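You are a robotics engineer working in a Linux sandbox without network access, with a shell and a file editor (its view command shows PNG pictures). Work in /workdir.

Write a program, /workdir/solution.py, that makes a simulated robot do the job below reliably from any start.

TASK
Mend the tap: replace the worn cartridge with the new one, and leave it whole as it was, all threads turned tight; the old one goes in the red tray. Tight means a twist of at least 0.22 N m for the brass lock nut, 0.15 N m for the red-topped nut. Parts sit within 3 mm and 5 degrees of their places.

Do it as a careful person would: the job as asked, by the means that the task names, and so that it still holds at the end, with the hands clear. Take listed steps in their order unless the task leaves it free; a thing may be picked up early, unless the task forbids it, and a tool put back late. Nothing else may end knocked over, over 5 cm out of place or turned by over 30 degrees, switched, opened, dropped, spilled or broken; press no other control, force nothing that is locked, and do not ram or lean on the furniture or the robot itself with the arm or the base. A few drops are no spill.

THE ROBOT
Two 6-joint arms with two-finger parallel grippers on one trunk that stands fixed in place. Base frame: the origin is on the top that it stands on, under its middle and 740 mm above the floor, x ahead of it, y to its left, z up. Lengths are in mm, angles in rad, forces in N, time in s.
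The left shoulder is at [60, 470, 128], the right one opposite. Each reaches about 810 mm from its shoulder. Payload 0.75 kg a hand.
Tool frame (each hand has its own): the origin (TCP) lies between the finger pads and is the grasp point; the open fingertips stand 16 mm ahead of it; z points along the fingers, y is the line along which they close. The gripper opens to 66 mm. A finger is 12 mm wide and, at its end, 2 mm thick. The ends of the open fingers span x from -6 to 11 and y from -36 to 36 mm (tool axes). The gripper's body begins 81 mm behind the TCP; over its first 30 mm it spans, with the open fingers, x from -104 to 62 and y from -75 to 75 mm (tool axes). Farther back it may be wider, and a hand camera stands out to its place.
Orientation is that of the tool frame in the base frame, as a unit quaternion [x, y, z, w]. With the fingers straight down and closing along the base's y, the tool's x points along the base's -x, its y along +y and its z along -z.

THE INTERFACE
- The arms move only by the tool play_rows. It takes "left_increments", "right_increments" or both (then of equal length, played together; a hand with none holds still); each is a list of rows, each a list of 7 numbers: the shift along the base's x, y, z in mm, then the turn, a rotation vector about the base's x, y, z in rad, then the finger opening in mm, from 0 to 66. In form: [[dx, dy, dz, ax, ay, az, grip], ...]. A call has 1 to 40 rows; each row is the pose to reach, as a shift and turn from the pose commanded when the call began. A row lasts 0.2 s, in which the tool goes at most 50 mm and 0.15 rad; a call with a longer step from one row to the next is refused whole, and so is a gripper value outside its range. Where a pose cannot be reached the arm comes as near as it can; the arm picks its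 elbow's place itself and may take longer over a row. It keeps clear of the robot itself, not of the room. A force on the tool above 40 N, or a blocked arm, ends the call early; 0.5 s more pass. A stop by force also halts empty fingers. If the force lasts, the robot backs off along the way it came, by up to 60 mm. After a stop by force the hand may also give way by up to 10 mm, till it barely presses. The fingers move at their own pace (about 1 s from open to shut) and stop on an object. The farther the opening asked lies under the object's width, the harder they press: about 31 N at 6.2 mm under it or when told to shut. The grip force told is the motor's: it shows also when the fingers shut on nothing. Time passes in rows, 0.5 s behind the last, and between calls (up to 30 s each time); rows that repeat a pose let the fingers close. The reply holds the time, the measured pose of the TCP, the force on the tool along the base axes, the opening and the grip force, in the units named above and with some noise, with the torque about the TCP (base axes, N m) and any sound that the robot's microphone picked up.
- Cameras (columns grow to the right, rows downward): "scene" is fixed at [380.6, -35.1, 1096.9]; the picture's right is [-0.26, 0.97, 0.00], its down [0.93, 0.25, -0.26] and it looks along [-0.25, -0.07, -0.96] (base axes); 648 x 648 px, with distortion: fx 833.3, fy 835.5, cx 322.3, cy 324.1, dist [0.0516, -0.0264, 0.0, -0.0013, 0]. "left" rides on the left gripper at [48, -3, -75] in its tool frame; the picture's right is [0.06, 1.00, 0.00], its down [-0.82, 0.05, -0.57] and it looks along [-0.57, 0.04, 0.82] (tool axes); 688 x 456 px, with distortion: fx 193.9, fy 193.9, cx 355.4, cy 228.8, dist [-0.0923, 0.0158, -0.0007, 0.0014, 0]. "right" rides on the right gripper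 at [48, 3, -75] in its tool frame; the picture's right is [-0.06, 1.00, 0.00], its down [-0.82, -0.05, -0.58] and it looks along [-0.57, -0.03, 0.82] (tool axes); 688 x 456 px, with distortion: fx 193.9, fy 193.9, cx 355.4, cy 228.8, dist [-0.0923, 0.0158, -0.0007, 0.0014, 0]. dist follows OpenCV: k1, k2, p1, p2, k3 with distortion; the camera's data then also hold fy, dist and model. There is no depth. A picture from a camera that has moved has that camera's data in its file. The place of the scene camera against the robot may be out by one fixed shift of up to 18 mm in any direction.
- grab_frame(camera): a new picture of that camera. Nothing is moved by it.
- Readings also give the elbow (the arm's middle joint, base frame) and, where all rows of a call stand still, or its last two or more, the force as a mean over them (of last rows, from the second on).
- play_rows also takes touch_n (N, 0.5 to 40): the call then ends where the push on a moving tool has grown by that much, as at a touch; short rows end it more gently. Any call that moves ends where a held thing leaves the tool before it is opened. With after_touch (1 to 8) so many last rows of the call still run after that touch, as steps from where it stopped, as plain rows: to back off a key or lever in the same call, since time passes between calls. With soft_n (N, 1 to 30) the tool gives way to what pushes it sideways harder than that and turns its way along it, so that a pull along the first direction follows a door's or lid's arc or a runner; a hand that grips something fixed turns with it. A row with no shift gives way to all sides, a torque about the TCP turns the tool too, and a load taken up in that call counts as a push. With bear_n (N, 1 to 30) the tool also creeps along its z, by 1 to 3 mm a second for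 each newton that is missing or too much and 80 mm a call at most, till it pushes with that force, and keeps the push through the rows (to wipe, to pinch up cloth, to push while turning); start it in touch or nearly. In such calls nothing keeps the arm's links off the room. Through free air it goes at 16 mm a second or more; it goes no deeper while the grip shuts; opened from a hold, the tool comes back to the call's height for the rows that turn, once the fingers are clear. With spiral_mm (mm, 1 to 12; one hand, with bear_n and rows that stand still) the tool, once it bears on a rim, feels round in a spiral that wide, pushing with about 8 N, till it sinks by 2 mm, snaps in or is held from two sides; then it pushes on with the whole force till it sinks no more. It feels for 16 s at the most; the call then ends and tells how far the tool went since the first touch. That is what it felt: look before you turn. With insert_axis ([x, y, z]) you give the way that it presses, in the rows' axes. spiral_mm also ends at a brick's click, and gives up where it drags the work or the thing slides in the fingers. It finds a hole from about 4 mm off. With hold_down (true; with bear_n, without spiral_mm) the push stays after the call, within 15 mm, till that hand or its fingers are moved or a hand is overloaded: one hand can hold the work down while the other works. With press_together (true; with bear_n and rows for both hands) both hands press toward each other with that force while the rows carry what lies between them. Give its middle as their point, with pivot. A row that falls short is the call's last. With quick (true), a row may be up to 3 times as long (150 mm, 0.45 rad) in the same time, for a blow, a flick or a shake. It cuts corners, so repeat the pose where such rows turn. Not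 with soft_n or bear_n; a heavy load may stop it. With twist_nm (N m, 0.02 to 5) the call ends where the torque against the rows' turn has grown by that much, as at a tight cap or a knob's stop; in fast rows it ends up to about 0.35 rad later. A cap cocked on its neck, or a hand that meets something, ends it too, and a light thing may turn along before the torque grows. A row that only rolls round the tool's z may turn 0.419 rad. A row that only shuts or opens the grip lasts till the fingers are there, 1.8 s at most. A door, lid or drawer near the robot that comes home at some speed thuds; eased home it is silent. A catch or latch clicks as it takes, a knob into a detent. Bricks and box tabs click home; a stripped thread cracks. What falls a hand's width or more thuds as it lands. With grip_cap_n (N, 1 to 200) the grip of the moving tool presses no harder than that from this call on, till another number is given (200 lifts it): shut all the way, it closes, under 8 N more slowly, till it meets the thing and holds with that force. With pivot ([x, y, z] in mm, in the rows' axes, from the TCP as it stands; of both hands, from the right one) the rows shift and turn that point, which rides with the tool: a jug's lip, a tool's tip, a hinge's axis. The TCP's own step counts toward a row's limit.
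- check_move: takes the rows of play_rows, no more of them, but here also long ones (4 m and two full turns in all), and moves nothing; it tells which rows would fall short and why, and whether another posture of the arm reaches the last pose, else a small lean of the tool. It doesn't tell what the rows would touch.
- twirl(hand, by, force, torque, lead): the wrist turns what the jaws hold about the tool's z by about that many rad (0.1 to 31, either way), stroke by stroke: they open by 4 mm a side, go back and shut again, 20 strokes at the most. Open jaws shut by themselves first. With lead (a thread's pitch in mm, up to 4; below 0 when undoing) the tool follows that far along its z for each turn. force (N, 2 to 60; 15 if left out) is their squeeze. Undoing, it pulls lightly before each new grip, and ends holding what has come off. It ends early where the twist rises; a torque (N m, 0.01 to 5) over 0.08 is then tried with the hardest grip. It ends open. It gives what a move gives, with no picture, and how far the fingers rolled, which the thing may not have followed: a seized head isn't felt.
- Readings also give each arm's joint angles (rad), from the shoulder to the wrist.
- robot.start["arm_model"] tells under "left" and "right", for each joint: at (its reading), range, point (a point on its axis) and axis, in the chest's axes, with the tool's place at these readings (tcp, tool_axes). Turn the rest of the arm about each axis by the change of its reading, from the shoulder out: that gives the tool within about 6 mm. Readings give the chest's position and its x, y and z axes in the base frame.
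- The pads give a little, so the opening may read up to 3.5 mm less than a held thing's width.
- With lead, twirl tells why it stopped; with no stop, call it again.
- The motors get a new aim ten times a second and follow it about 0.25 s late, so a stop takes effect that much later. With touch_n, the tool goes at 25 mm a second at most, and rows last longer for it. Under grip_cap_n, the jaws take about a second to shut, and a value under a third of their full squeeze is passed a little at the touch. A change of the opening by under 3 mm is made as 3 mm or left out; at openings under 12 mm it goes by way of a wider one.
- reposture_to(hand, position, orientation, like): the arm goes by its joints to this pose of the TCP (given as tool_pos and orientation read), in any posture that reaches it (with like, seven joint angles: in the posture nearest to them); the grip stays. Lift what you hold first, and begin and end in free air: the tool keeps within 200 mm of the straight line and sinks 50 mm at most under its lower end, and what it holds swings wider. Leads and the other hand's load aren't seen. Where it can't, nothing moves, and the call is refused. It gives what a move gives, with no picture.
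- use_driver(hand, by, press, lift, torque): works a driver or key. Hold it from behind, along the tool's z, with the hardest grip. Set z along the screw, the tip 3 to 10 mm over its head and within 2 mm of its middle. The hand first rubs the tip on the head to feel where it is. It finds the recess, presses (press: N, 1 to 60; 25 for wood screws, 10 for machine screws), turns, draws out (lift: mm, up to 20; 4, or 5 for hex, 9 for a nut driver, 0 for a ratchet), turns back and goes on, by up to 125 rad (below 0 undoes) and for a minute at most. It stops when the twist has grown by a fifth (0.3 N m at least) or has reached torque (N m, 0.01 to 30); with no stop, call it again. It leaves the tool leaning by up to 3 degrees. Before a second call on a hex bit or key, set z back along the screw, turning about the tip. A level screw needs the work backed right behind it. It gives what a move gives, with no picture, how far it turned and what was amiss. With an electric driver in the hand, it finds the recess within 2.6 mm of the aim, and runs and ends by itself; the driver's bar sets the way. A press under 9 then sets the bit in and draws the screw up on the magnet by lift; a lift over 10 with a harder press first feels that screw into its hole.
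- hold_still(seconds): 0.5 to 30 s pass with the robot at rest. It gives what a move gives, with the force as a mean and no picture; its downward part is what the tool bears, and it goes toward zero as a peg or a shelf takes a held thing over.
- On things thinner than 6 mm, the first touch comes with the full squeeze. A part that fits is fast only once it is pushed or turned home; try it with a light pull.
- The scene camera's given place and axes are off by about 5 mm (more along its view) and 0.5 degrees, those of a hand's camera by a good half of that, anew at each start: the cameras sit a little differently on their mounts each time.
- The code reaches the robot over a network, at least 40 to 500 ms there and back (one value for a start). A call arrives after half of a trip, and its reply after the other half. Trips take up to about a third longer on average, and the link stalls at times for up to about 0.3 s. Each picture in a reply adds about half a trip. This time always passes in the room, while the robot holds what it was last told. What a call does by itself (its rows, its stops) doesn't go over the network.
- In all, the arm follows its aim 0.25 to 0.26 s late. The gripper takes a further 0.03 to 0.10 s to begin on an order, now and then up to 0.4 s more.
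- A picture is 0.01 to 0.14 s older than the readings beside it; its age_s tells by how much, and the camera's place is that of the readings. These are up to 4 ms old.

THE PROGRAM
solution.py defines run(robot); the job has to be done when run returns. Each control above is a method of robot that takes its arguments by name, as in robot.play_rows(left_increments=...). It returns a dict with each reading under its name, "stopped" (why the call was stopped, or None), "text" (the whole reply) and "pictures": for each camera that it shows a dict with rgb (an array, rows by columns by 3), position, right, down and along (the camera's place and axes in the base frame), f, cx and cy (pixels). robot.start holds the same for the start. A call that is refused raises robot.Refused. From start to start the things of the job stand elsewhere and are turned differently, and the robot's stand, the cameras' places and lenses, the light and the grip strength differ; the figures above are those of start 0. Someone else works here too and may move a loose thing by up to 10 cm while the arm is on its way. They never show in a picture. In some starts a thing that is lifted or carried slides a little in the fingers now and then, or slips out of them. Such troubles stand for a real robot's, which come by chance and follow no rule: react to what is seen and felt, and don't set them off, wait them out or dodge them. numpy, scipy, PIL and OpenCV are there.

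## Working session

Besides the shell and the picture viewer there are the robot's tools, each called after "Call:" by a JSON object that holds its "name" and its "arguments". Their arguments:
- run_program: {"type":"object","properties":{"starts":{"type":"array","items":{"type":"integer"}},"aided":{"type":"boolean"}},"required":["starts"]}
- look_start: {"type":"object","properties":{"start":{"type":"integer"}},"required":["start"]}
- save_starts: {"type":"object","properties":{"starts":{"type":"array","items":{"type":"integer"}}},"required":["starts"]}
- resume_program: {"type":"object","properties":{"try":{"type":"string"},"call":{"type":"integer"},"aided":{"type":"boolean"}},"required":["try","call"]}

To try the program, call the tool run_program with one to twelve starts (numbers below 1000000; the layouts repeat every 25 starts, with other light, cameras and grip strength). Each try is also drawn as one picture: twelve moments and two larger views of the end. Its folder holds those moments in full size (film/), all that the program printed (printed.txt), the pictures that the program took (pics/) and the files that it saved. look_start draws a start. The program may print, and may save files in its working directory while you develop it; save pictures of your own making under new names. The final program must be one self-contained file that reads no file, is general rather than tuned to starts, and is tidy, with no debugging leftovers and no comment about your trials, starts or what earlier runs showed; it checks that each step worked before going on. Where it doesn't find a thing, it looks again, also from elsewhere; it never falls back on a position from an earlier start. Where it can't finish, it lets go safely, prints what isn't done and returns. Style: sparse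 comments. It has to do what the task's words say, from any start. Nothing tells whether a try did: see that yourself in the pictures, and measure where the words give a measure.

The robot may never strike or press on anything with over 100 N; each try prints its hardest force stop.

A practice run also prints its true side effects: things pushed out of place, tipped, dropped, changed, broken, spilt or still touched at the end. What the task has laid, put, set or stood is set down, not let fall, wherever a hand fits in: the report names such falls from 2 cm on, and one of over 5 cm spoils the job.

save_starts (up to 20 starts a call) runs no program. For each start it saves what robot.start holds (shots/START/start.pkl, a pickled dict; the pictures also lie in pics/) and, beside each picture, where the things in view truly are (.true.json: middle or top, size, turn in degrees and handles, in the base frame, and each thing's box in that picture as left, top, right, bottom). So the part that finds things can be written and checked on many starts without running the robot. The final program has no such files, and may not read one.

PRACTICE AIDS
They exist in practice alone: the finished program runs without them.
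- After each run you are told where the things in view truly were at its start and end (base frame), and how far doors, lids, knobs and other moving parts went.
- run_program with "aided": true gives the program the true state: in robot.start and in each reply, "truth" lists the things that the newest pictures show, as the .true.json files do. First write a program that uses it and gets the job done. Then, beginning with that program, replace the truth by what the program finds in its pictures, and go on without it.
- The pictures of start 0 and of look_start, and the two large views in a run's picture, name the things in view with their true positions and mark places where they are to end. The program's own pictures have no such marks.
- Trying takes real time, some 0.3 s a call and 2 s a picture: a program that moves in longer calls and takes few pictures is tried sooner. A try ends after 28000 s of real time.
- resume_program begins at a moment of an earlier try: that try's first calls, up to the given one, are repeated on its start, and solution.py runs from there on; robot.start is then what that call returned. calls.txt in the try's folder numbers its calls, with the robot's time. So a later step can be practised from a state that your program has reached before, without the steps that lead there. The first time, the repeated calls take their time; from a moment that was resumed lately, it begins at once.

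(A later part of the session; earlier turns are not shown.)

View /workdir/runs/004_start0/film.png

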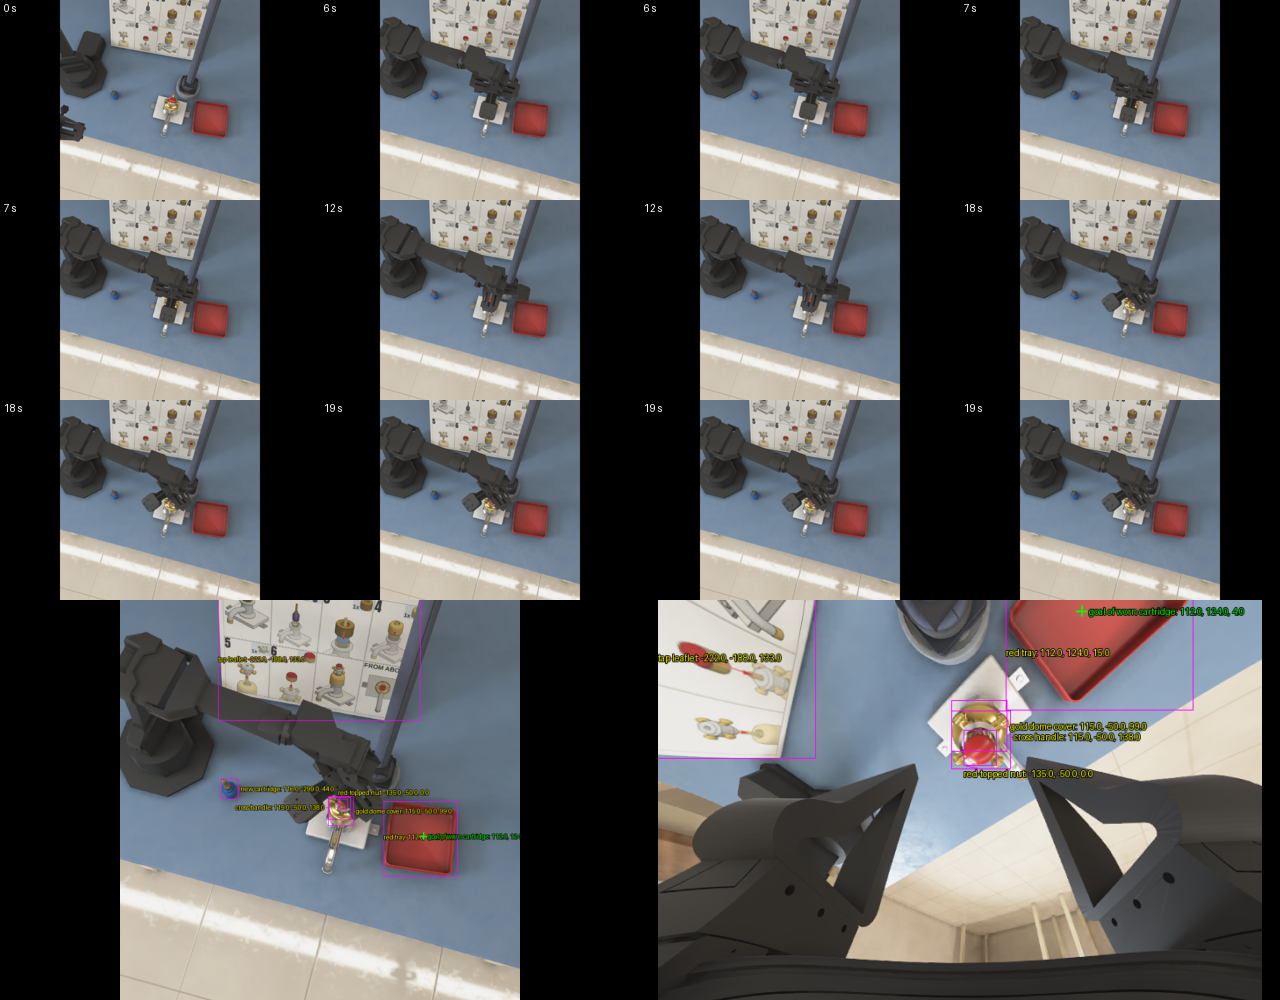

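```bash
cd /workdir && cat > tmp/tile.py <<'E'
import sys, glob
from PIL import Image, ImageDraw
# usage: tile.py out cols scale x0,y0,x1,y1|- files...
out, cols, sc, crop = sys.argv[1], int(sys.argv[2]), float(sys.argv[3]), sys.argv[4]
ims=[]
for f in sys.argv[5:]:
    im=Image.open(f).convert('RGB')
    if crop!='-': im=im.crop(tuple(map(int,crop.split(','))))
    im=im.resize((int(im.width*sc),int(im.height*sc)),Image.LANCZOS)
    ImageDraw.Draw(im).text((3,3),f.split('/')[-1][:-4],fill=(255,0,255),font_size=16)
    ims.append(im)
w=max(i.width for i in ims);h=max(i.height for i in ims)
M=Image.new('RGB',(w*cols,h*((len(ims)+cols-1)//cols)))
for i,im in enumerate(ims): M.paste(im,((i%cols)*w,(i//cols)*h))
M.save(out)
E
python3 tmp/tile.py tmp/a.png 2 2.2 150,0,560,260 runs/004_start0/pics/0{05,07,10,12,15,18}_right.png; grep -a "^GO" runs/004_start0/printed.txt | tail -1
```

```text
GO right [115. -50. 215.] real 2.1 ['stopped', 'text', 't', 'left_tool_pos', 'left_orientation', 'left_ft_force', 'left_mean force', 'left_ft_torque', 'left_opening', 'left_grip_force', 'left_joint angles', 'left_elbow', 'right_tool_pos', 'right_orientation', 'right_ft_force', 'right_mean force', 'right_ft_torque', 'right_opening', 'right_grip_force', 'right_joint angles', 'right_elbow', "right joints allow a turn about the tool's z of", 'chest position', 'chest axes', 'truth', 'pictures'] []
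```

View /workdir/tmp/a.png

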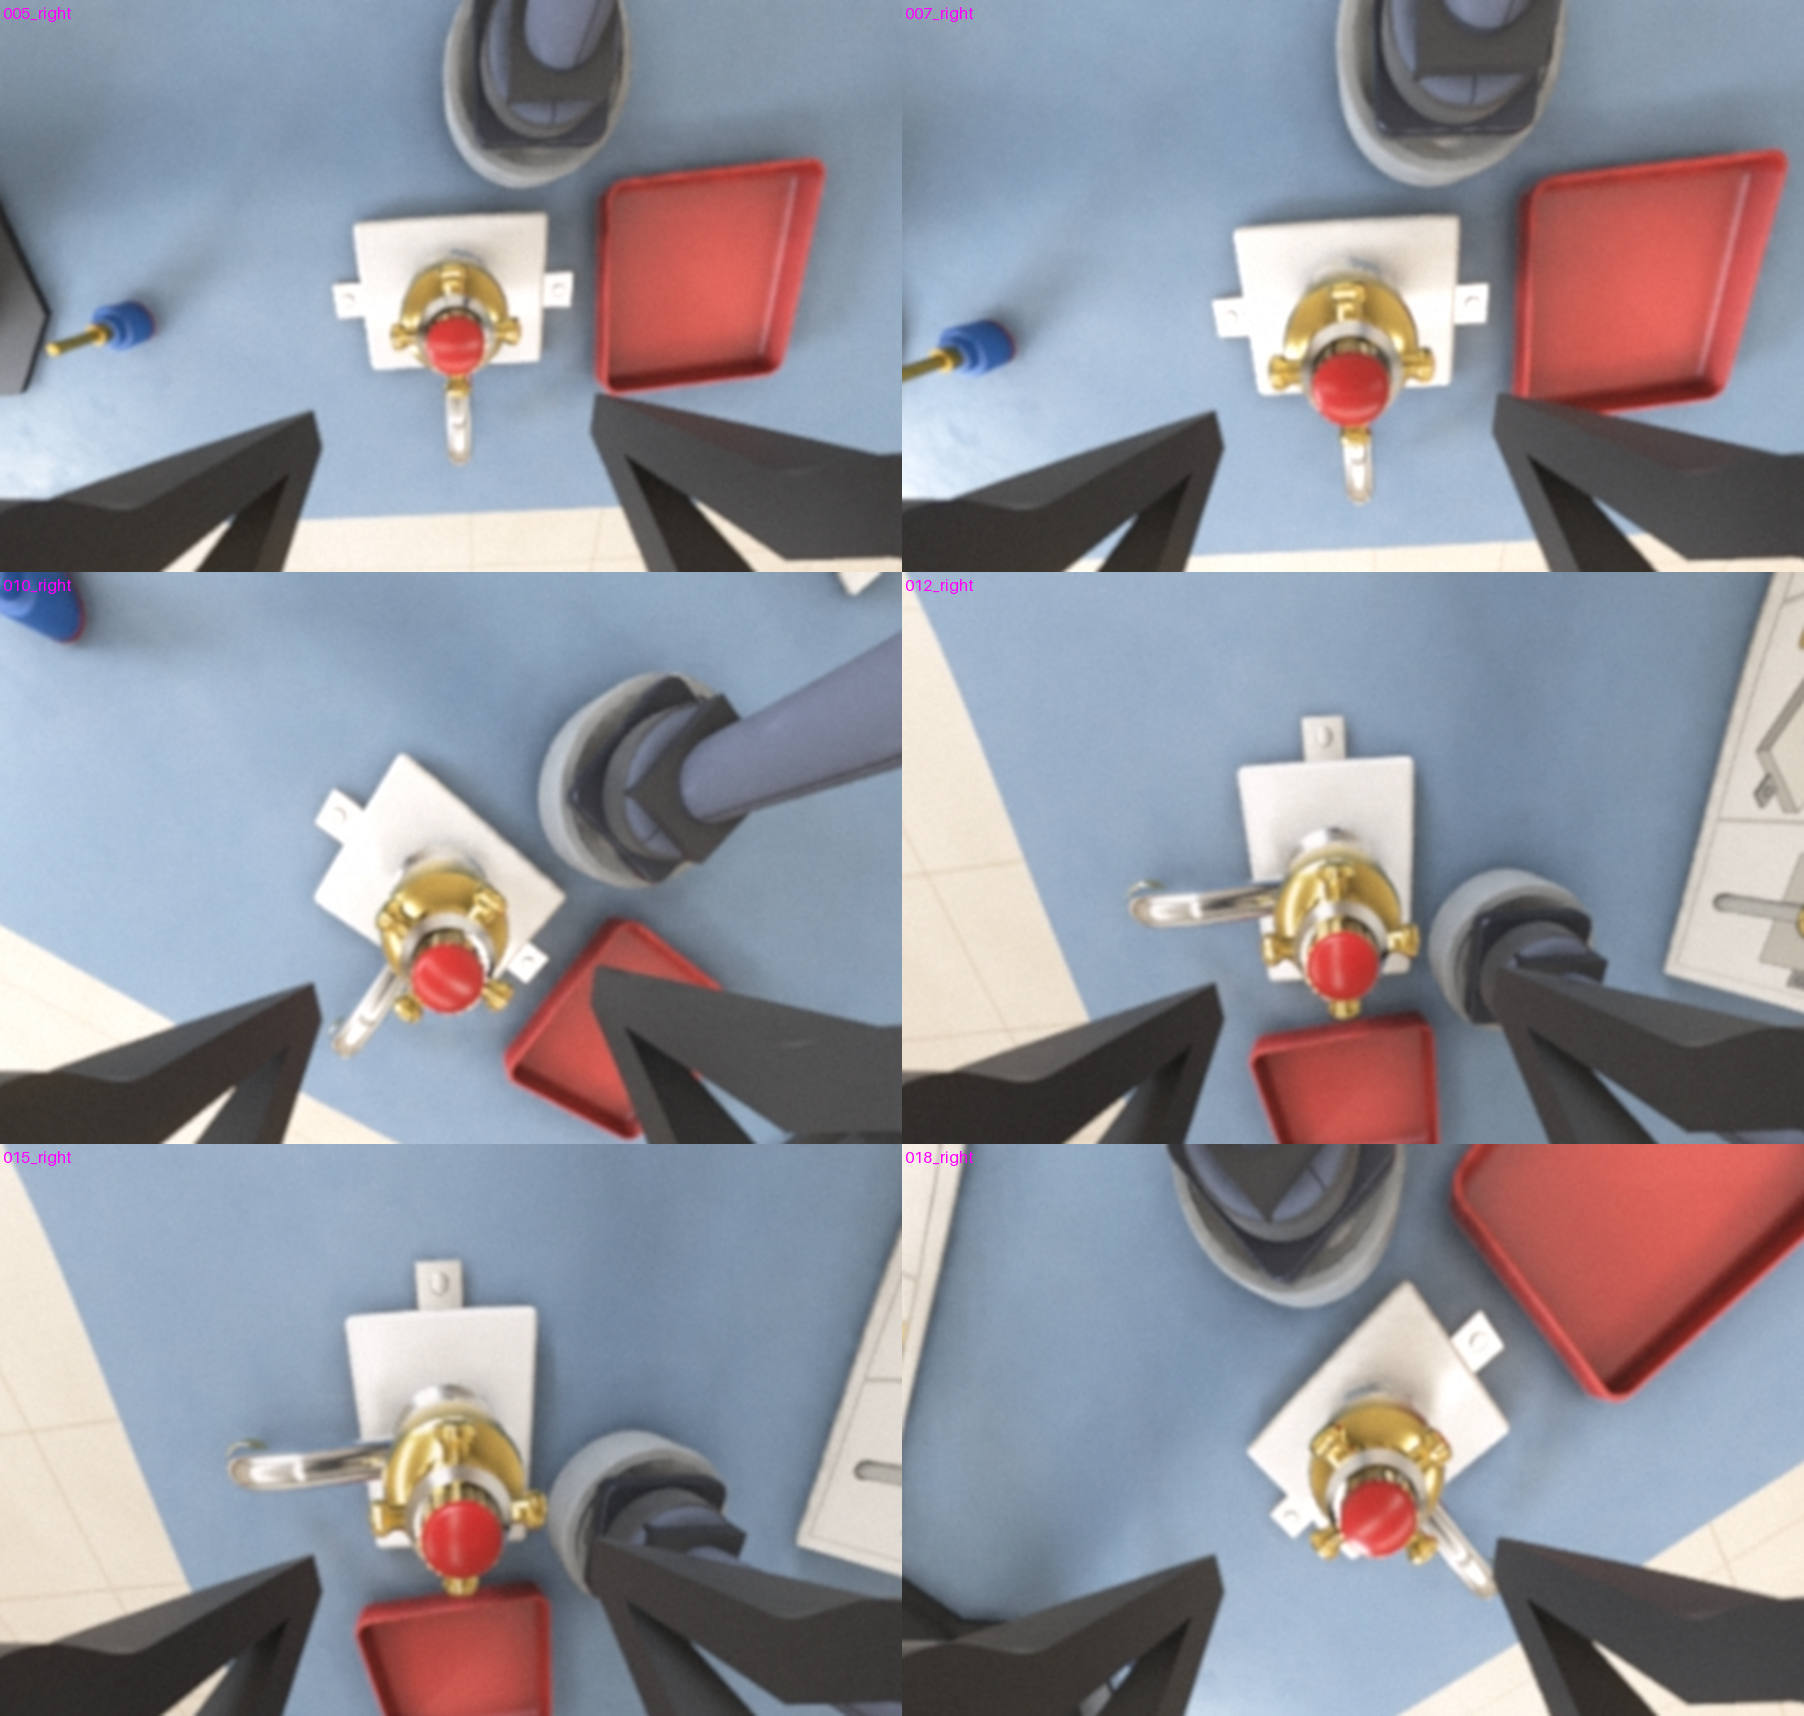

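```bash
cd /workdir && cat > solution.py <<'E'
import numpy as np, pickle, time
from scipy.spatial.transform import Rotation as Rot

def down(yaw):
    return Rot.from_euler('z', yaw) * Rot.from_quat([0, 1, 0, 0])

def run(robot):
    log = []
    rng = np.random.default_rng(1)
    T = [t for t in robot.start['truth'] if t['name'] == 'cross handle'][0]['centre']
    T = np.array([T[0], T[1], 0.])
    h = 'right' if T[1] <= 0 else 'left'
    o = 'left' if h == 'right' else 'right'
    st = {'r': robot.start}
    cmd = {a: [np.array(robot.start[a + '_tool_pos']), Rot.from_quat(robot.start[a + '_orientation'])] for a in (h, o)}
    def go(h, p, R, grip=66, step=25, **kw):
        p0, R0 = cmd[h]
        d = np.array(p) - p0
        w = (R * R0.inv()).as_rotvec()
        n = int(max(1, np.ceil(np.linalg.norm(d) / step), np.ceil(np.linalg.norm(w) / 0.12)))
        rows = [[*(d * k / n), *(w * k / n), grip] for k in range(1, n + 1)]
        rows += [rows[-1]] * 3
        r = robot.play_rows(**{h + '_increments': [[float(x) for x in a] for a in rows]}, **kw)
        cmd[h] = [np.array(p, float), R]
        st['r'] = r
        if r['stopped']: print(r['text'])
        log.append(dict(kind='go', h=h, p=np.array(p), R=R.as_matrix(), r={k: v for k, v in r.items() if k != 'pictures'}))
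        return r
    def shot(c):
        r = robot.grab_frame(camera=c)
        log.append(dict(kind='shot', h=c, pic=dict(r['pictures'][c]), r={k: v for k, v in st['r'].items() if k != 'pictures'}))
    log.append(dict(kind='start', T=T, r={k: v for k, v in robot.start.items() if k != 'pictures'}))
    s = 1 if h == 'right' else -1
    go(o, [300, s * 400, 320], down(0))
    go(h, T + [30, -s * 60, 290], down(0))
    shot(h)
    for k in range(26):
        yaw = s * rng.uniform(-0.9, 1.3)
        go(h, T + [rng.uniform(-5, 15), rng.uniform(-12, 12), rng.uniform(205, 260)], down(yaw), grip=[66, 66, 50, 30, 0][k % 5] if k > 15 else 66)
        shot(h)
    P = T + [0, 0, 215]
    go(h, P, down(0))
    for ax in range(3):
        for v in [2, 4, 6, 8, 10, 8, 6, 4, 2, 0, -2, -4, -6, -8, -10, -8, -6, -4, -2, 0]:
            go(h, P + np.eye(3)[ax] * v, down(0))
            if v in (10, 0, -10): shot(h)
    for x, y in [(200, -150), (100, -200), (250, -60), (150, -120)]:
        go(h, T + [x - 115, s * y, 260], down(0)); shot(h)
    pickle.dump(log, open('log.pkl', 'wb'))
E
```

```text
(no output)
```

Call:
{"name": "run_program", "arguments": {"starts": [0,19,3], "aided": true}}

```text
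start 0: the program ran to its end; ended at 172 s after 136 calls; force stops 0; side effects: none; picture: runs/005_start0/film.png
truly, at the start (base frame, mm): new cartridge middle [116.0, -299.0, 44.0], turned 72.0 degrees; cross handle middle [115.0, -50.0, 138.0], turned 90.0 degrees; gold dome cover middle [115.0, -50.0, 99.0], turned 90.0 degrees; red-topped nut top [-135.0, -50.0, 0.0], turned 90.0 degrees; scrap tray top [112.0, 124.0, 4.0], turned 96.0 degrees
truly, at the end (base frame, mm): new cartridge middle [116.0, -299.0, 44.0], turned 72.0 degrees; cross handle middle [115.0, -50.0, 138.0], turned 90.0 degrees; gold dome cover middle [115.0, -50.0, 99.0], turned 90.0 degrees; red-topped nut top [-135.0, -50.0, 0.0], turned 90.0 degrees; scrap tray top [112.0, 124.0, 4.0], turned 96.0 degrees; red tray middle [112.0, 124.0, 15.0], turned 96.0 degrees; tap leaflet middle [-222.0, -188.0, 133.0], turned 94.0 degrees

start 19: the program ran to its end; ended at 229 s after 136 calls; force stops 0; side effects: none; picture: runs/005_start19/film.png
truly, at the start (base frame, mm): new cartridge middle [163.0, -29.0, 44.0], turned -68.0 degrees; cross handle middle [115.0, 100.0, 138.0], turned 90.0 degrees; gold dome cover middle [115.0, 100.0, 99.0], turned 90.0 degrees; red-topped nut top [-135.0, 100.0, 0.0], turned 90.0 degrees; worn cartridge middle [115.0, 100.0, 120.0], turned 90.0 degrees; scrap tray top [181.0, 299.0, 4.0], turned 62.0 degrees; red tray middle [181.0, 299.0, 15.0], turned 62.0 degrees
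truly, at the end (base frame, mm): new cartridge middle [163.0, -29.0, 44.0], turned -68.0 degrees; cross handle middle [115.0, 100.0, 138.0], turned 90.0 degrees; gold dome cover middle [115.0, 100.0, 99.0], turned 90.0 degrees; worn cartridge middle [115.0, 100.0, 120.0], turned 90.0 degrees; scrap tray top [181.0, 299.0, 4.0], turned 62.0 degrees; red tray middle [181.0, 299.0, 15.0], turned 62.0 degrees

start 3: the program ran to its end; ended at 202 s after 136 calls; force stops 0; side effects: none; picture: runs/005_start3/film.png
truly, at the start (base frame, mm): new cartridge middle [140.0, -160.0, 44.0], turned 46.0 degrees; cross handle middle [115.0, 0.0, 138.0], turned 90.0 degrees; gold dome cover middle [115.0, 0.0, 99.0], turned 90.0 degrees; red-topped nut top [-135.0, 0.0, 0.0], turned 90.0 degrees; scrap tray top [28.0, 193.0, 4.0], turned 109.0 degrees; red tray middle [28.0, 193.0, 15.0], turned 109.0 degrees
truly, at the end (base frame, mm): new cartridge middle [140.0, -160.0, 44.0], turned 46.0 degrees; cross handle middle [115.0, 0.0, 138.0], turned 90.0 degrees; gold dome cover middle [115.0, 0.0, 99.0], turned 90.0 degrees; red-topped nut top [-135.0, 0.0, 0.0], turned 90.0 degrees; scrap tray top [28.0, 193.0, 4.0], turned 109.0 degrees; red tray middle [28.0, 193.0, 15.0], turned 109.0 degrees
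```

```bash
cd /workdir && mkdir -p dev && cat > dev/p1_kin.py <<'E'
import numpy as np
import cv2
from scipy.spatial.transform import Rotation as Rot
from scipy.optimize import least_squares
from scipy import ndimage as ndi

SIDE = {'right': 1.0, 'left': -1.0}
UP = np.array([0.0, 0.0, 1.0])


def rz(a):
    c, s = np.cos(a), np.sin(a)
    return np.array([[c, -s, 0], [s, c, 0], [0, 0, 1.0]])


def ry(a):
    c, s = np.cos(a), np.sin(a)
    return np.array([[c, 0, s], [0, 1.0, 0], [-s, 0, c]])


def rotm(w):
    return Rot.from_rotvec(w).as_matrix()


def rotv(R):
    return Rot.from_matrix(R).as_rotvec()


def down(yaw):
    return rz(yaw) @ ry(np.pi)


def wrap(a, period=2 * np.pi):
    return (a + period / 2) % period - period / 2


def shoulder(hand):
    return np.array([60.0, -470.0 * SIDE[hand], 128.0])


def chain(hand, q):
    s = SIDE[hand]
    R1 = rz(s * q[0])
    R3 = R1 @ ry(q[1] + q[2])
    R4 = R3 @ rz(s * q[3])
    R5 = R4 @ ry(q[4])
    S = shoulder(hand)
    E = S + R1 @ ry(q[1]) @ [60.0, 0, 300.0]
    W = E + 300.0 * R3[:, 2]
    axes = np.array([s * UP, R1[:, 1], R1[:, 1], s * R3[:, 2], R4[:, 1], s * R5[:, 2]])
    return W + TOOL_LENGTH * R5[:, 2], R5 @ rz(s * q[5]), axes, np.array([S, S, E, W, W, W])


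TOOL_LENGTH = 199.7


def fk(hand, q):
    return chain(hand, q)[:2]


def jacobian(hand, q):
    p, _, axes, points = chain(hand, q)
    return np.vstack([np.cross(axes, p - points).T, axes.T])


def ik(hand, p, R, roll=0.0):
    """Elbow-up joint angles for a tool pose, the wrist roll nearest to `roll`; None if out of reach."""
    s = SIDE[hand]
    w = p - TOOL_LENGTH * R[:, 2] - shoulder(hand)
    upper, fore, d = np.hypot(60.0, 300.0), 300.0, np.linalg.norm(w)
    if not 60 < d < upper + fore:
        return None
    waist = np.arctan2(w[1], w[0])
    line = np.arctan2(np.hypot(w[0], w[1]), w[2])
    q1 = line - np.arccos((upper ** 2 + d * d - fore ** 2) / (2 * upper * d)) - np.arctan2(60.0, 300.0)
    q12 = line + np.arccos((fore ** 2 + d * d - upper ** 2) / (2 * fore * d))
    M = (rz(waist) @ ry(q12)).T @ R
    a, c = np.arctan2(M[1, 2], M[0, 2]), np.arctan2(M[2, 1], -M[2, 0])
    return np.array([s * waist, q1, q12 - q1, s * a, np.arccos(np.clip(M[2, 2], -1, 1)), roll + wrap(s * c - roll)])
E
cat > tmp/an1.py <<'E'
import pickle,sys
exec(open('dev/p1_kin.py').read())
np.set_printoptions(precision=3,suppress=True,linewidth=200)
import matplotlib; matplotlib.use('Agg')
E
python3 -c "import matplotlib; print(matplotlib.__version__)"; python3 -c "import sklearn; print(sklearn.__version__)"; python3 -c "import torch"; python3 -c "import mujoco"; pip list 2>/dev/null | head -40
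cat > tmp/an1.py <<'E'
import pickle,sys
exec(open('dev/p1_kin.py').read())
np.set_printoptions(precision=1,suppress=True,linewidth=200)
log=pickle.load(open(f'runs/005_start{sys.argv[1]}/log.pkl','rb'))
for e in log:
    if e['kind']!='go': continue
    h=e['h'];r=e['r']
    p=np.array(r[h+'_tool_pos']);R=Rot.from_quat(r[h+'_orientation']).as_matrix()
    qr=np.array(r[h+'_joint angles'])[[0,1,3,4,5,6]]
    q=ik(h,p,R,qr[5]); qc=ik(h,e['p'],e['R'],qr[5])
    J=jacobian(h,q); J[:3]/=1000
    tau=J.T@np.r_[r[h+'_mean force'],r[h+'_ft_torque']]
    print(e['p'],p-e['p'],'qr-q',(qr-q)*1000,'qc-q',(qc-q)*1000,'tau',tau*10)
E
python3 tmp/an1.py 0 | sed -n '1,75p'
```

```text
[300 400 320] [ 3.2 -0.9  2.6] qr-q [-0.1  1.1 -0.6  0.6 -0.1 -0.9] qc-q [ -0.3 -11.9  19.5   0.6  -5.7  -0.1] tau [ -1.7  -1.5 -22.5  -1.6 -14.   -1.1]
[ 145. -110.  290.] [ 0.7  1.2 -1.9] qr-q [ 0.8  0.6 -1.3  0.2 -0.  -1.9] qc-q [ -4.2 -14.8  12.3  10.2 -13.6  -2. ] tau [-1.4 10.1 32.6 -0.1 18.  -1.4]
[129.  -58.5 257.2] [ 1.9 -1.  -2. ] qr-q [-0.5  2.1 -2.6  0.2  1.7 -2.1] qc-q [ -0.9  -6.5   2.4  12.2  -9.2 -12.5] tau [-2.2 12.  36.  -1.4 23.2  1.3]
[118.5 -42.1 227.5] [0.3 0.  3.7] qr-q [ 0.4  1.9 -3.9  0.   2.8 -1.7] qc-q [-6.6  0.4 11.7 16.  -9.7 -1.7] tau [ -0.5 -15.5 -16.1  -1.2  -4.1  -1. ]
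[110.6 -43.9 234.6] [ 2.8  0.4 -4.6] qr-q [ 0.2  2.3 -2.8  0.  -0.4  0.4] qc-q [  0.9 -11.3   0.8  12.   -2.8  -8. ] tau [ -1.6   0.2 -11.2  -1.   -8.7   1. ]
[125.8 -54.7 229.9] [-1.1  2.6 -6.6] qr-q [-2.5  1.9 -1.   1.6  0.4 -2.6] qc-q [-10.8 -24.3  11.9  15.6 -10.7   4.7] tau [  2.9  -6.7 -37.2  -0.4 -25.3  -1.5]
[118.1 -57.1 219.4] [ 1.6  2.1 -6. ] qr-q [ 0.1  1.  -1.7  1.9 -1.9 -0.7] qc-q [ -6.8 -30.8  22.6  20.9 -23.9  -6.5] tau [ -3.3  -3.  -31.5  -1.7 -22.1  -1.1]
[115.6 -50.4 258.9] [ 0.7 -1.9 -2.9] qr-q [-0.7  2.  -2.1  1.1  0.  -2.1] qc-q [  0.3   0.2 -10.3   4.1  -1.4  -8.8] tau [-1.6 13.3 37.8  0.5 23.5  1.5]
[124.5 -49.  220.2] [-2.4  2.1 -1.9] qr-q [ 0.3  2.2 -1.8 -0.8  2.1  0.5] qc-q [-5.  -6.   2.1 -2.8  4.  -5.3] tau [  2.  -11.4 -24.3   2.1 -12.1   1.3]
[129.4 -49.6 211.4] [-2.2  1.1  1.8] qr-q [ 0.3  0.9  0.4  1.2 -0.9 -1.3] qc-q [-13.5  -8.6  18.3  17.2 -17.7  -0.6] tau [  2.4 -13.3 -13.3  -0.4  -2.5  -1.5]
[125.5 -47.3 255.5] [-0.1 -1.2 -3.4] qr-q [-0.9  4.2 -5.2  1.9  2.6 -2.2] qc-q [ -4.9  -1.4  -9.3  10.9  -0.  -14.9] tau [-0.3 11.1 32.3  0.8 21.   1.3]
[120.6 -51.  208.4] [ 1.7  1.4 -6.3] qr-q [-0.6  1.4 -2.7  0.9  1.2 -0.6] qc-q [ -4.4 -26.9  16.9  16.9 -19.4  -1.4] tau [ -2.3  -4.7 -31.3  -2.4 -22.3  -1.1]
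[127.1 -47.8 219.3] [-2.5 -1.3 -8.7] qr-q [-1.3  0.1 -1.3  1.1 -0.4 -1.5] qc-q [-10.  -10.3 -14.5  10.1   0.9 -15.1] tau [ 2.  15.  17.2  2.7  5.8  1.6]
[120.2 -49.7 246.4] [ 1.4 -0.9 -9.6] qr-q [-1.1  1.4 -4.5  1.5  1.8  0.5] qc-q [  1.5 -11.2 -16.5   4.5   3.9  -7.7] tau [-1.3 20.9 20.5  0.7  3.9  1. ]
[126.4 -45.6 248.3] [-1.7 -1.2 -3.1] qr-q [-1.2  1.6 -2.6  1.5  1.8 -0.2] qc-q [-11.5  -8.6   1.8  17.5 -13.8   0. ] tau [ 1.6  8.  29.4 -0.3 19.5 -1.2]
[126.  -57.4 209.5] [-2.1  2.2 -5.7] qr-q [ 0.8  1.3 -1.  -0.7 -0.4 -2. ] qc-q [-13.2 -27.7  19.6  15.3 -21.5 -13.5] tau [  3.2  -4.2 -34.1   1.2 -23.2   1.3]
[127.2 -41.  231. ] [-1.5 -2.1 -3.7] qr-q [ 0.5  2.5 -3.   2.2  1.3 -1.3] qc-q [ -5.1   7.4 -22.9   5.2  11.9 -12.4] tau [ 0.7 10.7 33.6  0.  20.9  1.4]
[110.1 -46.5 244.6] [ 1.7 -0.3 -9.5] qr-q [ 0.   0.  -0.3  0.1 -0.9 -1. ] qc-q [ -4.  -20.1  -3.3  17.1  -9.1   4. ] tau [-3.4 10.1  1.4 -1.7 -4.1 -1.3]
[115.6 -56.8 240.2] [-1.8  2.7 -6. ] qr-q [-0.1  1.6 -3.4  1.2  0.5 -1.7] qc-q [ -8.1 -16.5   3.2   6.2   0.6 -14.1] tau [  3.2  -5.4 -36.5   1.5 -25.6   1.3]
[129.3 -58.4 231.5] [ 0.8  2.1 -3.9] qr-q [-0.2  1.8 -0.8 -0.3 -0.4  1.7] qc-q [ -1.1 -17.1  10.9   4.7  -7.5  10.7] tau [  1.6  -5.1 -32.7  -0.3 -22.2  -0.9]
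[118.5 -47.9 206.3] [ 2.9 -0.6  1.5] qr-q [ 0.   2.3 -2.8 -0.3  1.9 -0.1] qc-q [ 7.2  8.  -6.5 -0.3  8.5 -2.3] tau [ -2.3 -14.3 -15.3  -0.8  -3.3   1.5]
[128.4 -42.2 253.7] [-1.5 -1.7 -6.4] qr-q [-1.   0.4 -0.2  1.7  0.  -1.4] qc-q [ -7.7   5.5 -29.7  10.7  16.    5.3] tau [ 2.4  9.4 29.9  0.3 19.9 -1.4]
[114.9 -43.6 216.6] [ 4.5  0.3 -9.4] qr-q [-0.8  2.4 -0.9  0.3  1.7 -1.2] qc-q [  6.  -10.5 -16.5   9.3  15.7  10.8] tau [ -2.7  -3.6 -35.9  -2.4 -25.8  -0.8]
[111.3 -42.2 214. ] [ 2.8 -1.1 -6.7] qr-q [-1.   2.6 -2.8  2.1  0.2 -0.5] qc-q [  3.6  -7.3 -12.1   7.1   4.9  -6.8] tau [-3.1 10.5 16.5 -1.5  6.4  1.5]
[116.3 -45.4 214.8] [-0.7 -0.6 -7. ] qr-q [ 1.   2.2 -3.7  0.2  3.2 -0.6] qc-q [ -9.1 -14.9  -2.3  16.2  -7.5  -4.1] tau [ 1.2 13.2 11.2  0.7  1.  -1.4]
[110.1 -55.7 228.2] [ 1.2  1.8 -6.6] qr-q [ 0.2  1.4 -0.5  2.1 -1.  -0.9] qc-q [ -5.4 -20.7   6.8  16.1  -6.7 -14.2] tau [ -1.4  -1.3 -23.8  -0.2 -19.3   0.6]
[122.7 -52.9 244.9] [-3.1 -2.1 -3.9] qr-q [-1.4  1.4 -1.7  2.5 -0.6 -0. ] qc-q [-15.7  -8.3  -1.6  19.5 -16.3  -2.4] tau [ 2.4 12.6 37.4  1.  22.2 -1.5]
[118.6 -41.2 239.8] [ 1.3 -3.1 -3.3] qr-q [-0.2  1.1 -1.9  1.3  0.2 -2.1] qc-q [ -1.3   8.  -22.6  11.3   8.5 -14.6] tau [-2.3 12.9 37.9 -0.9 24.7  1.4]
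[115. -50. 215.] [ 1.9  0.2 -8. ] qr-q [-0.1  2.5 -3.6  0.7  1.3 -0.9] qc-q [ -2.6 -15.8  -4.4  14.7  -0.   -0.4] tau [ -1.5  -4.9 -33.1  -2.6 -24.2  -1.5]
[117. -50. 215.] [-0.2 -0.2 -7.9] qr-q [-0.4  2.5 -3.4  1.   1.  -1.2] qc-q [ -7.5 -14.8  -5.5  15.   -1.9  -5.3] tau [ 0.8  5.1 -3.6 -0.7 -6.5 -0.6]
[119. -50. 215.] [-2.5 -1.1 -7.6] qr-q [-1.   2.  -3.2  1.5  1.3 -1.8] qc-q [-12.8 -13.3  -6.7  15.5  -6.2 -10.5] tau [ 2.5 12.8 16.1  0.7  4.3  0.3]
[121. -50. 215.] [-2.2 -1.3 -7.1] qr-q [-0.6  1.6 -2.9  1.6 -0.5 -2.3] qc-q [-12.1 -12.7  -5.9  15.6  -7.5 -13.8] tau [ 2.3 12.2 22.5  1.3 10.8  1.6]
[123. -50. 215.] [-2.9 -1.5 -6.4] qr-q [-0.6  1.7 -2.7  1.7  1.3 -0.2] qc-q [-13.7 -11.6  -5.2  15.7  -9.3 -13.3] tau [ 3.5 14.5 25.8  1.6 11.9  1.3]
[125. -50. 215.] [-2.4 -1.7 -6. ] qr-q [-0.7  1.2 -1.6  1.8 -0.2 -2.3] qc-q [-12.4 -11.   -4.7  15.8 -10.4 -14.1] tau [ 2.1 11.5 17.2  1.2  6.7  1.4]
[123. -50. 215.] [-0.3 -1.4 -5.9] qr-q [-0.4  1.5 -1.7  1.5 -0.4 -2.1] qc-q [ -7.5 -11.8  -3.2  15.5  -9.1  -9.2] tau [ 1.3  3.8 -1.1 -0.3 -2.4  0.3]
[121. -50. 215.] [ 1.6 -1.2 -5.7] qr-q [-0.6  2.2 -2.1  1.3  1.2 -0.3] qc-q [ -3.  -12.1  -2.1  15.3  -7.9  -2.7] tau [-2.8  7.6 13.8 -2.5  6.6 -1.1]
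[119. -50. 215.] [ 1.8 -0.8 -5.5] qr-q [-0.9  1.7 -0.6  1.2  0.2 -0.6] qc-q [ -2.7 -13.7   0.8  15.2  -9.3  -2.3] tau [-2.6  7.5 12.1 -2.5  5.2 -1.2]
[117. -50. 215.] [ 2.4 -0.6 -5.5] qr-q [-1.2  1.7 -2.6  1.1  0.1 -0.9] qc-q [ -1.3 -14.7   2.3  15.1  -9.8  -1. ] tau [-1.8  8.6 14.1 -1.7  5.6 -1.5]
[115. -50. 215.] [ 2.5 -0.4 -5.5] qr-q [ 0.4  3.3 -4.8  0.7  2.7  0.7] qc-q [ -1.  -14.    1.3  14.7  -7.6  -0.7] tau [-3.4  2.6 -4.8 -2.7 -5.5 -1. ]
[113. -50. 215.] [ 2.9  0.1 -5.2] qr-q [-0.4  2.2 -2.3  0.6  1.2 -2.1] qc-q [ -0.1 -16.    5.2  14.6  -9.5  -1.8] tau [ -3.3  -2.5 -14.3  -2.   -9.   -0.9]
[111. -50. 215.] [ 2.9  0.3 -5.3] qr-q [-0.1  2.4 -2.9  0.5  1.5 -1.8] qc-q [ -0.1 -16.7   5.8  14.5  -9.5  -1.8] tau [-2.1  4.3  0.1 -2.3 -3.1 -1.4]
[109. -50. 215.] [ 3.   0.6 -5.1] qr-q [-0.6  2.1 -1.8  0.5  0.7 -2.3] qc-q [  0.1 -17.9   8.1  14.5 -10.7  -1.6] tau [-2.2  2.2 -6.2 -2.1 -6.5 -1.1]
[107. -50. 215.] [ 3.3  0.6 -5.1] qr-q [ 0.6  4.2 -4.9  0.2  3.5  0.8] qc-q [  0.9 -16.5   6.2  14.2  -8.2   1.2] tau [ -3.   -1.  -17.2  -2.5 -12.   -1.4]
[105. -50. 215.] [ 2.3  1.2 -5.3] qr-q [ 0.4  3.3 -4.1  0.   1.7 -1.3] qc-q [ -1.5 -18.3   8.1  14.   -8.4  -1.2] tau [ -2.6  -1.9 -13.8  -2.4  -9.4  -1.4]
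[107. -50. 215.] [ 0.2  1.1 -5.3] qr-q [ 0.2  3.7 -2.7  0.   1.8 -1.5] qc-q [ -6.4 -17.1   6.4  14.   -7.9  -6.1] tau [  0.3  -2.7 -14.9  -0.7  -9.5  -0.1]
[109. -50. 215.] [-1.7  1.1 -5.3] qr-q [ 0.4  1.6 -2.7  0.   1.8 -1.3] qc-q [-10.9 -16.3   5.3  14.   -7.6 -10.6] tau [  0.4  -3.  -22.   -0.  -14.5   0.7]
[111. -50. 215.] [-3.7  1.  -5.3] qr-q [ 0.5  2.  -3.2  0.   2.  -1.2] qc-q [-15.6 -15.1   3.6  14.   -7.1 -15.3] tau [  2.7  -1.7 -15.9   1.2 -10.6   1.1]
[113. -50. 215.] [-3.5  0.5 -5.4] qr-q [ 0.7  2.9 -4.8  0.1  2.8 -1. ] qc-q [-15.  -13.3   0.7  14.1  -5.9 -16.7] tau [  3.2  -3.9 -20.7   1.4 -13.5   1.4]
[115. -50. 215.] [-3.1  0.2 -5. ] qr-q [ 1.4  3.  -2.6  0.2  1.5 -0.3] qc-q [-14.  -12.3   0.6  14.2  -6.8 -15.7] tau [  1.6  -3.3 -19.5   1.1 -12.6   1.6]
[115. -48. 215.] [-2.8 -1.9 -4.9] qr-q [ 0.1  3.2 -2.6  0.2  1.3 -1.6] qc-q [-12.7  -4.9  -9.6  14.2  -4.  -14.4] tau [ 2.8  8.8 20.9  2.  10.6  1.1]
[115. -46. 215.] [-2.2 -2.6 -3.7] qr-q [-0.8  1.2 -1.5  0.3 -0.8 -0.5] qc-q [-11.1  -2.7  -8.7  14.3  -7.1 -12.7] tau [ 1.2 12.4 37.2  0.9 21.4  1.4]
[115. -44. 215.] [-2.2 -2.9 -4. ] qr-q [-1.3  1.1 -0.7  0.3 -1.4 -0.9] qc-q [-10.9  -1.5 -11.3  14.3  -5.6 -12.5] tau [ 0.6 12.2 38.   0.8 22.5  1.2]
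[115. -42. 215.] [-1.6 -3.3 -3.9] qr-q [-0.4  2.  -1.7  0.3 -0.4  0.1] qc-q [ -9.4  -0.3 -12.7  14.3  -5.4 -10.9] tau [ 2.3 11.6 37.6  1.6 22.4  0.4]
[115. -40. 215.] [-1.4 -2.8 -4.2] qr-q [-0.6  2.9 -3.4  0.3  1.5 -0.1] qc-q [ -9.   -2.2 -11.1  14.3  -5.2 -10.5] tau [-0.4 12.6 38.1 -0.2 23.3  0.4]
[115. -42. 215.] [-1.3 -0.7 -4.1] qr-q [-0.4  2.4 -2.5  0.3  1.   0.1] qc-q [ -9.4  -9.9   0.5  14.3  -9.  -10.9] tau [ 1.   3.2 10.4  0.5  7.2  0.3]
[115. -44. 215.] [-1.3  1.4 -4.1] qr-q [-0.4  2.1 -2.   0.3  0.8  0.1] qc-q [-10.  -17.6  11.5  14.3 -12.3 -11.5] tau [  1.   -2.3 -10.6   0.8  -6.3   0.7]
[115. -46. 215.] [-1.3  2.9 -5.6] qr-q [-0.3  4.  -4.8  0.3  3.7  0.1] qc-q [-10.5 -22.9  14.   14.3  -9.6 -12.1] tau [  0.9  -7.3 -31.    0.5 -20.3   0.9]
[115. -48. 215.] [-1.4  3.6 -6.7] qr-q [ 0.4  2.3 -2.  -1.   1.4  0.8] qc-q [-10.4 -29.8  20.   13.  -14.9 -12. ] tau [  2.4  -5.7 -37.4   0.6 -26.    0.5]
[115. -50. 215.] [-1.6  2.9 -6.6] qr-q [-0.1  3.8 -4.2  0.7  2.3  0.2] qc-q [-11.5 -25.4  14.   14.7 -11.  -13.2] tau [  3.1  -5.2 -35.9   1.2 -24.7   0.5]
[115. -52. 215.] [-1.9  3.  -6.8] qr-q [ 0.7  1.6 -2.6 -1.2  0.7 -1.1] qc-q [-11.4 -25.8  13.7  12.8 -10.5 -13.1] tau [  2.2  -4.4 -36.3   0.7 -25.3   0.8]
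[115. -54. 215.] [-1.9  3.1 -6.9] qr-q [ 1.2  1.4 -3.6 -1.2  2.  -0.6] qc-q [-11.5 -26.1  13.6  12.8 -10.1 -13.3] tau [  1.7  -4.1 -34.4   1.1 -23.8   1.2]
[115. -56. 215.] [-0.7  2.6 -5.6] qr-q [-0.3  0.8 -1.2 -1.1  0.2 -0.1] qc-q [ -8.6 -24.8  15.9  12.9 -13.7 -10.4] tau [  3.4  -4.5 -36.    2.  -24.7   1.3]
[115. -58. 215.] [-1.   2.2 -5.5] qr-q [-0.3  1.5 -2.1 -1.1 -0.6 -0.1] qc-q [ -9.2 -23.2  13.8  12.9 -13.2 -11. ] tau [  3.3  -3.1 -34.7   1.7 -24.4   1.2]
[115. -60. 215.] [-1.   1.5 -5.5] qr-q [ 0.5  2.  -1.4 -1.1  0.3  0.6] qc-q [ -9.1 -20.7  10.1  12.9 -12.1 -10.9] tau [  4.   -4.8 -35.8   2.3 -24.2   1.1]
[115. -58. 215.] [-0.9 -0.6 -5.5] qr-q [ 0.8  2.3 -1.9 -1.1  0.4  0.9] qc-q [ -8.2 -13.3   0.   12.9  -9.3 -10. ] tau [ 1.7  3.8 -4.1  1.1 -5.2  0.8]
[115. -56. 215.] [-0.9 -2.5 -5.3] qr-q [ 0.7  2.  -0.7 -1.1 -0.4  0.9] qc-q [-7.6 -6.6 -8.6 12.9 -7.3 -9.4] tau [ 1.2  9.9 19.5  0.6  8.3  0.3]
[115. -54. 215.] [-1.  -2.8 -2.3] qr-q [-0.7  0.9  0.6  0.4 -0.5 -0.4] qc-q [ -8.4  -2.6  -4.2  14.4 -11.6 -10.1] tau [-1.4  9.4 35.2 -0.3 21.2 -0.2]
[115. -52. 215.] [-0.6 -3.  -2.4] qr-q [-0.2  2.8 -2.5  0.1  0.7 -1.9] qc-q [-7.2 -0.6 -7.3 14.1 -8.5 -8.9] tau [-0.8 11.3 36.4 -0.3 21.  -0.3]
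[115. -50. 215.] [-0.2 -2.5 -2.2] qr-q [-0.1  0.3 -1.   0.4 -0.2 -1.7] qc-q [ -6.5  -4.   -1.8  14.4 -12.5  -8.1] tau [-0.8 11.2 36.8 -0.5 21.7 -0.4]
[115. -50. 217.] [-0.4 -2.3 -2.2] qr-q [-0.6 -0.5 -0.3  0.4 -0.2 -2.1] qc-q [ -7.   -4.6  -1.   14.4 -12.8  -8.6] tau [ 0.1 11.2 36.7  0.1 21.8 -0.1]
[115. -50. 219.] [-0.3 -2.7 -3.2] qr-q [-0.3  2.8 -3.8  0.4  2.  -1.8] qc-q [-6.7 -3.1 -6.5 14.4 -8.8 -8.2] tau [-1.3 13.4 36.4 -0.3 20.5 -0.1]
[115. -50. 221.] [-0.4 -2.4 -2.4] qr-q [-0.6  1.4 -1.5  0.4 -0.9 -1.9] qc-q [ -7.   -4.1  -2.4  14.4 -11.9  -8.3] tau [-0.4 11.5 36.3 -0.3 20.9 -0.2]
[115. -50. 223.] [-0.4 -2.5 -2.6] qr-q [-0.6  1.5 -0.7  0.4  0.1 -1.8] qc-q [ -7.   -3.7  -3.6  14.4 -11.1  -8.2] tau [-2.2  9.2 34.8 -1.1 21.1  0.2]
[115. -50. 225.] [-0.4 -2.2 -3.1] qr-q [-0.6  2.2 -0.7  0.4 -0.4 -1.8] qc-q [-7.1 -4.6 -4.  14.4 -9.8 -8.2] tau [-1.1 11.1 32.5 -0.5 18.6  0.3]
[115. -50. 223.] [-0.2 -0.7 -1.2] qr-q [-0.2  2.5 -1.4 -0.6  0.9 -1.4] qc-q [-6.6 -4.7  2.6 13.4 -8.3 -7.9] tau [-1.2 -7.  -7.8 -0.7 -1.3 -0.1]Traceback (most recent call last):
  File "<string>", line 1, in <module>
    import matplotlib; print(matplotlib.__version__)
    ^^^^^^^^^^^^^^^^^
ModuleNotFoundError: No module named 'matplotlib'
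Traceback (most recent call last):
  File "<string>", line 1, in <module>
    import sklearn; print(sklearn.__version__)
    ^^^^^^^^^^^^^^
ModuleNotFoundError: No module named 'sklearn'
Traceback (most recent call last):
  File "<string>", line 1, in <module>
    import torch
ModuleNotFoundError: No module named 'torch'
```

```bash
cd /workdir && cat > dev/p2_cam.py <<'E'


class View:
    """One picture with its lens and the camera pose that the robot reports for it."""

    def __init__(self, pic):
        self.rgb = np.asarray(pic['rgb'])
        self.p = np.array(pic['position'], float)
        u, _, vt = np.linalg.svd(np.array([pic['right'], pic['down'], pic['along']], float).T)
        self.R = u @ vt
        self.f = np.array([pic['f'], pic.get('fy', pic['f'])], float)
        self.c = np.array([pic['cx'], pic['cy']], float)
        self.dist = np.array(pic.get('dist', np.zeros(5)), float)

    def pixels(self, X):
        z = np.maximum(X[..., 2:], 1e-3)
        n = np.clip(X[..., :2] / z, -3, 3)
        x, y = n[..., 0], n[..., 1]
        k1, k2, p1, p2, k3 = self.dist
        r2 = x * x + y * y
        g = 1 + r2 * (k1 + r2 * (k2 + r2 * k3))
        d = np.stack([x * g + 2 * p1 * x * y + p2 * (r2 + 2 * x * x), y * g + p1 * (r2 + 2 * y * y) + 2 * p2 * x * y], -1)
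        return d * self.f + self.c

    def project(self, P, pose=None):
        p, R = pose or (self.p, self.R)
        return self.pixels((np.asarray(P, float) - p) @ R)

    def rays(self, uv, pose=None):
        K = np.array([[self.f[0], 0, self.c[0]], [0, self.f[1], self.c[1]], [0, 0, 1]])
        crit = (cv2.TERM_CRITERIA_COUNT | cv2.TERM_CRITERIA_EPS, 30, 1e-4)
        n = cv2.undistortPointsIter(np.asarray(uv, float).reshape(-1, 1, 2), K, self.dist, None, None, crit)[:, 0]
        return np.c_[n, np.ones(len(n))] @ (pose or (self.p, self.R))[1].T

    def on_level(self, uv, z, pose=None):
        p = (pose or (self.p, self.R))[0]
        d = self.rays(uv, pose)
        return p + d * ((z - p[2]) / np.minimum(d[:, 2], -1e-3))[:, None]

    def sample(self, uv, img=None):
        img = self.rgb.astype(np.float32) if img is None else img
        uv = np.asarray(uv, np.float32)
        flat = uv.reshape(-1, 2)
        at = [flat[:, 1], flat[:, 0]]
        if img.ndim == 2:
            return ndi.map_coordinates(img, at, order=1, mode='nearest').reshape(uv.shape[:-1])
        return np.stack([ndi.map_coordinates(img[..., k], at, order=1, mode='nearest') for k in range(3)], -1).reshape(uv.shape[:-1] + (3,))
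E
cat > tmp/lib.py <<'E'
import pickle,sys,json,glob,os
from PIL import Image, ImageDraw
for _f in ['dev/p1_kin.py','dev/p2_cam.py']: exec(open('/workdir/'+_f).read())
np.set_printoptions(precision=2,suppress=True,linewidth=200)
def start(s):
    d=pickle.load(open(f'/workdir/shots/{s}/start.pkl','rb'))
    t={th['name']:th for th in json.load(open(f'/workdir/shots/{s}/pics/000_scene.true.json'))['things']}
    return d,t
def ortho(v,c,z,half,res=0.25,pose=None):
    g=np.arange(-half,half,res)
    X,Y=np.meshgrid(g,g,indexing='ij')
    P=np.stack([X+c[0],Y+c[1],0*X+z],-1)
    uv=v.project(P,pose).astype(np.float32)
    return cv2.remap(v.rgb,uv[...,0],uv[...,1],cv2.INTER_CUBIC)
def tile(ims,cols,out,labels=None):
    ims=[Image.fromarray(np.ascontiguousarray(i)) if isinstance(i,np.ndarray) else i for i in ims]
    w=max(i.width for i in ims);h=max(i.height for i in ims)
    M=Image.new('RGB',(w*cols,h*((len(ims)+cols-1)//cols)))
    for i,im in enumerate(ims):
        M.paste(im,((i%cols)*w,(i//cols)*h))
        if labels: ImageDraw.Draw(M).text(((i%cols)*w+3,(i//cols)*h+3),str(labels[i]),fill=(255,0,255),font_size=16)
    M.save(out)
def zoom(v,box,sc,pts=(),lines=()):
    x0,y0,x1,y1=[int(b) for b in box]
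    im=Image.fromarray(v.rgb if hasattr(v,'rgb') else v).crop((x0,y0,x1,y1)).resize((int((x1-x0)*sc),int((y1-y0)*sc)),Image.BICUBIC)
    d=ImageDraw.Draw(im)
    for uv,col in pts:
        for u,w in np.reshape(uv,(-1,2)):
            x,y=(u-x0+.5)*sc,(w-y0+.5)*sc
            d.ellipse((x-1.2,y-1.2,x+1.2,y+1.2),fill=col)
    for uv,col in lines:
        d.line([((u-x0+.5)*sc,(w-y0+.5)*sc) for u,w in uv],fill=col)
    return im
E
cat > tmp/an2.py <<'E'
exec(open('tmp/lib.py').read())
ims=[]
for s in [0,12,16,25,22,20]:
    d,t=start(s); v=View(d['pictures']['scene']); T=t['cross handle']['centre']
    im=Image.fromarray(ortho(v,T,12,120,0.4)); dr=ImageDraw.Draw(im)
    for g in range(-120,121,10):
        for k in range(-120,121,10): dr.point(((g+120)/.4,(k+120)/.4),fill=(255,0,0))
    ims.append(im)
tile(ims,3,'tmp/a.png')
E
python3 tmp/an2.py
```

```text
(no output)
```

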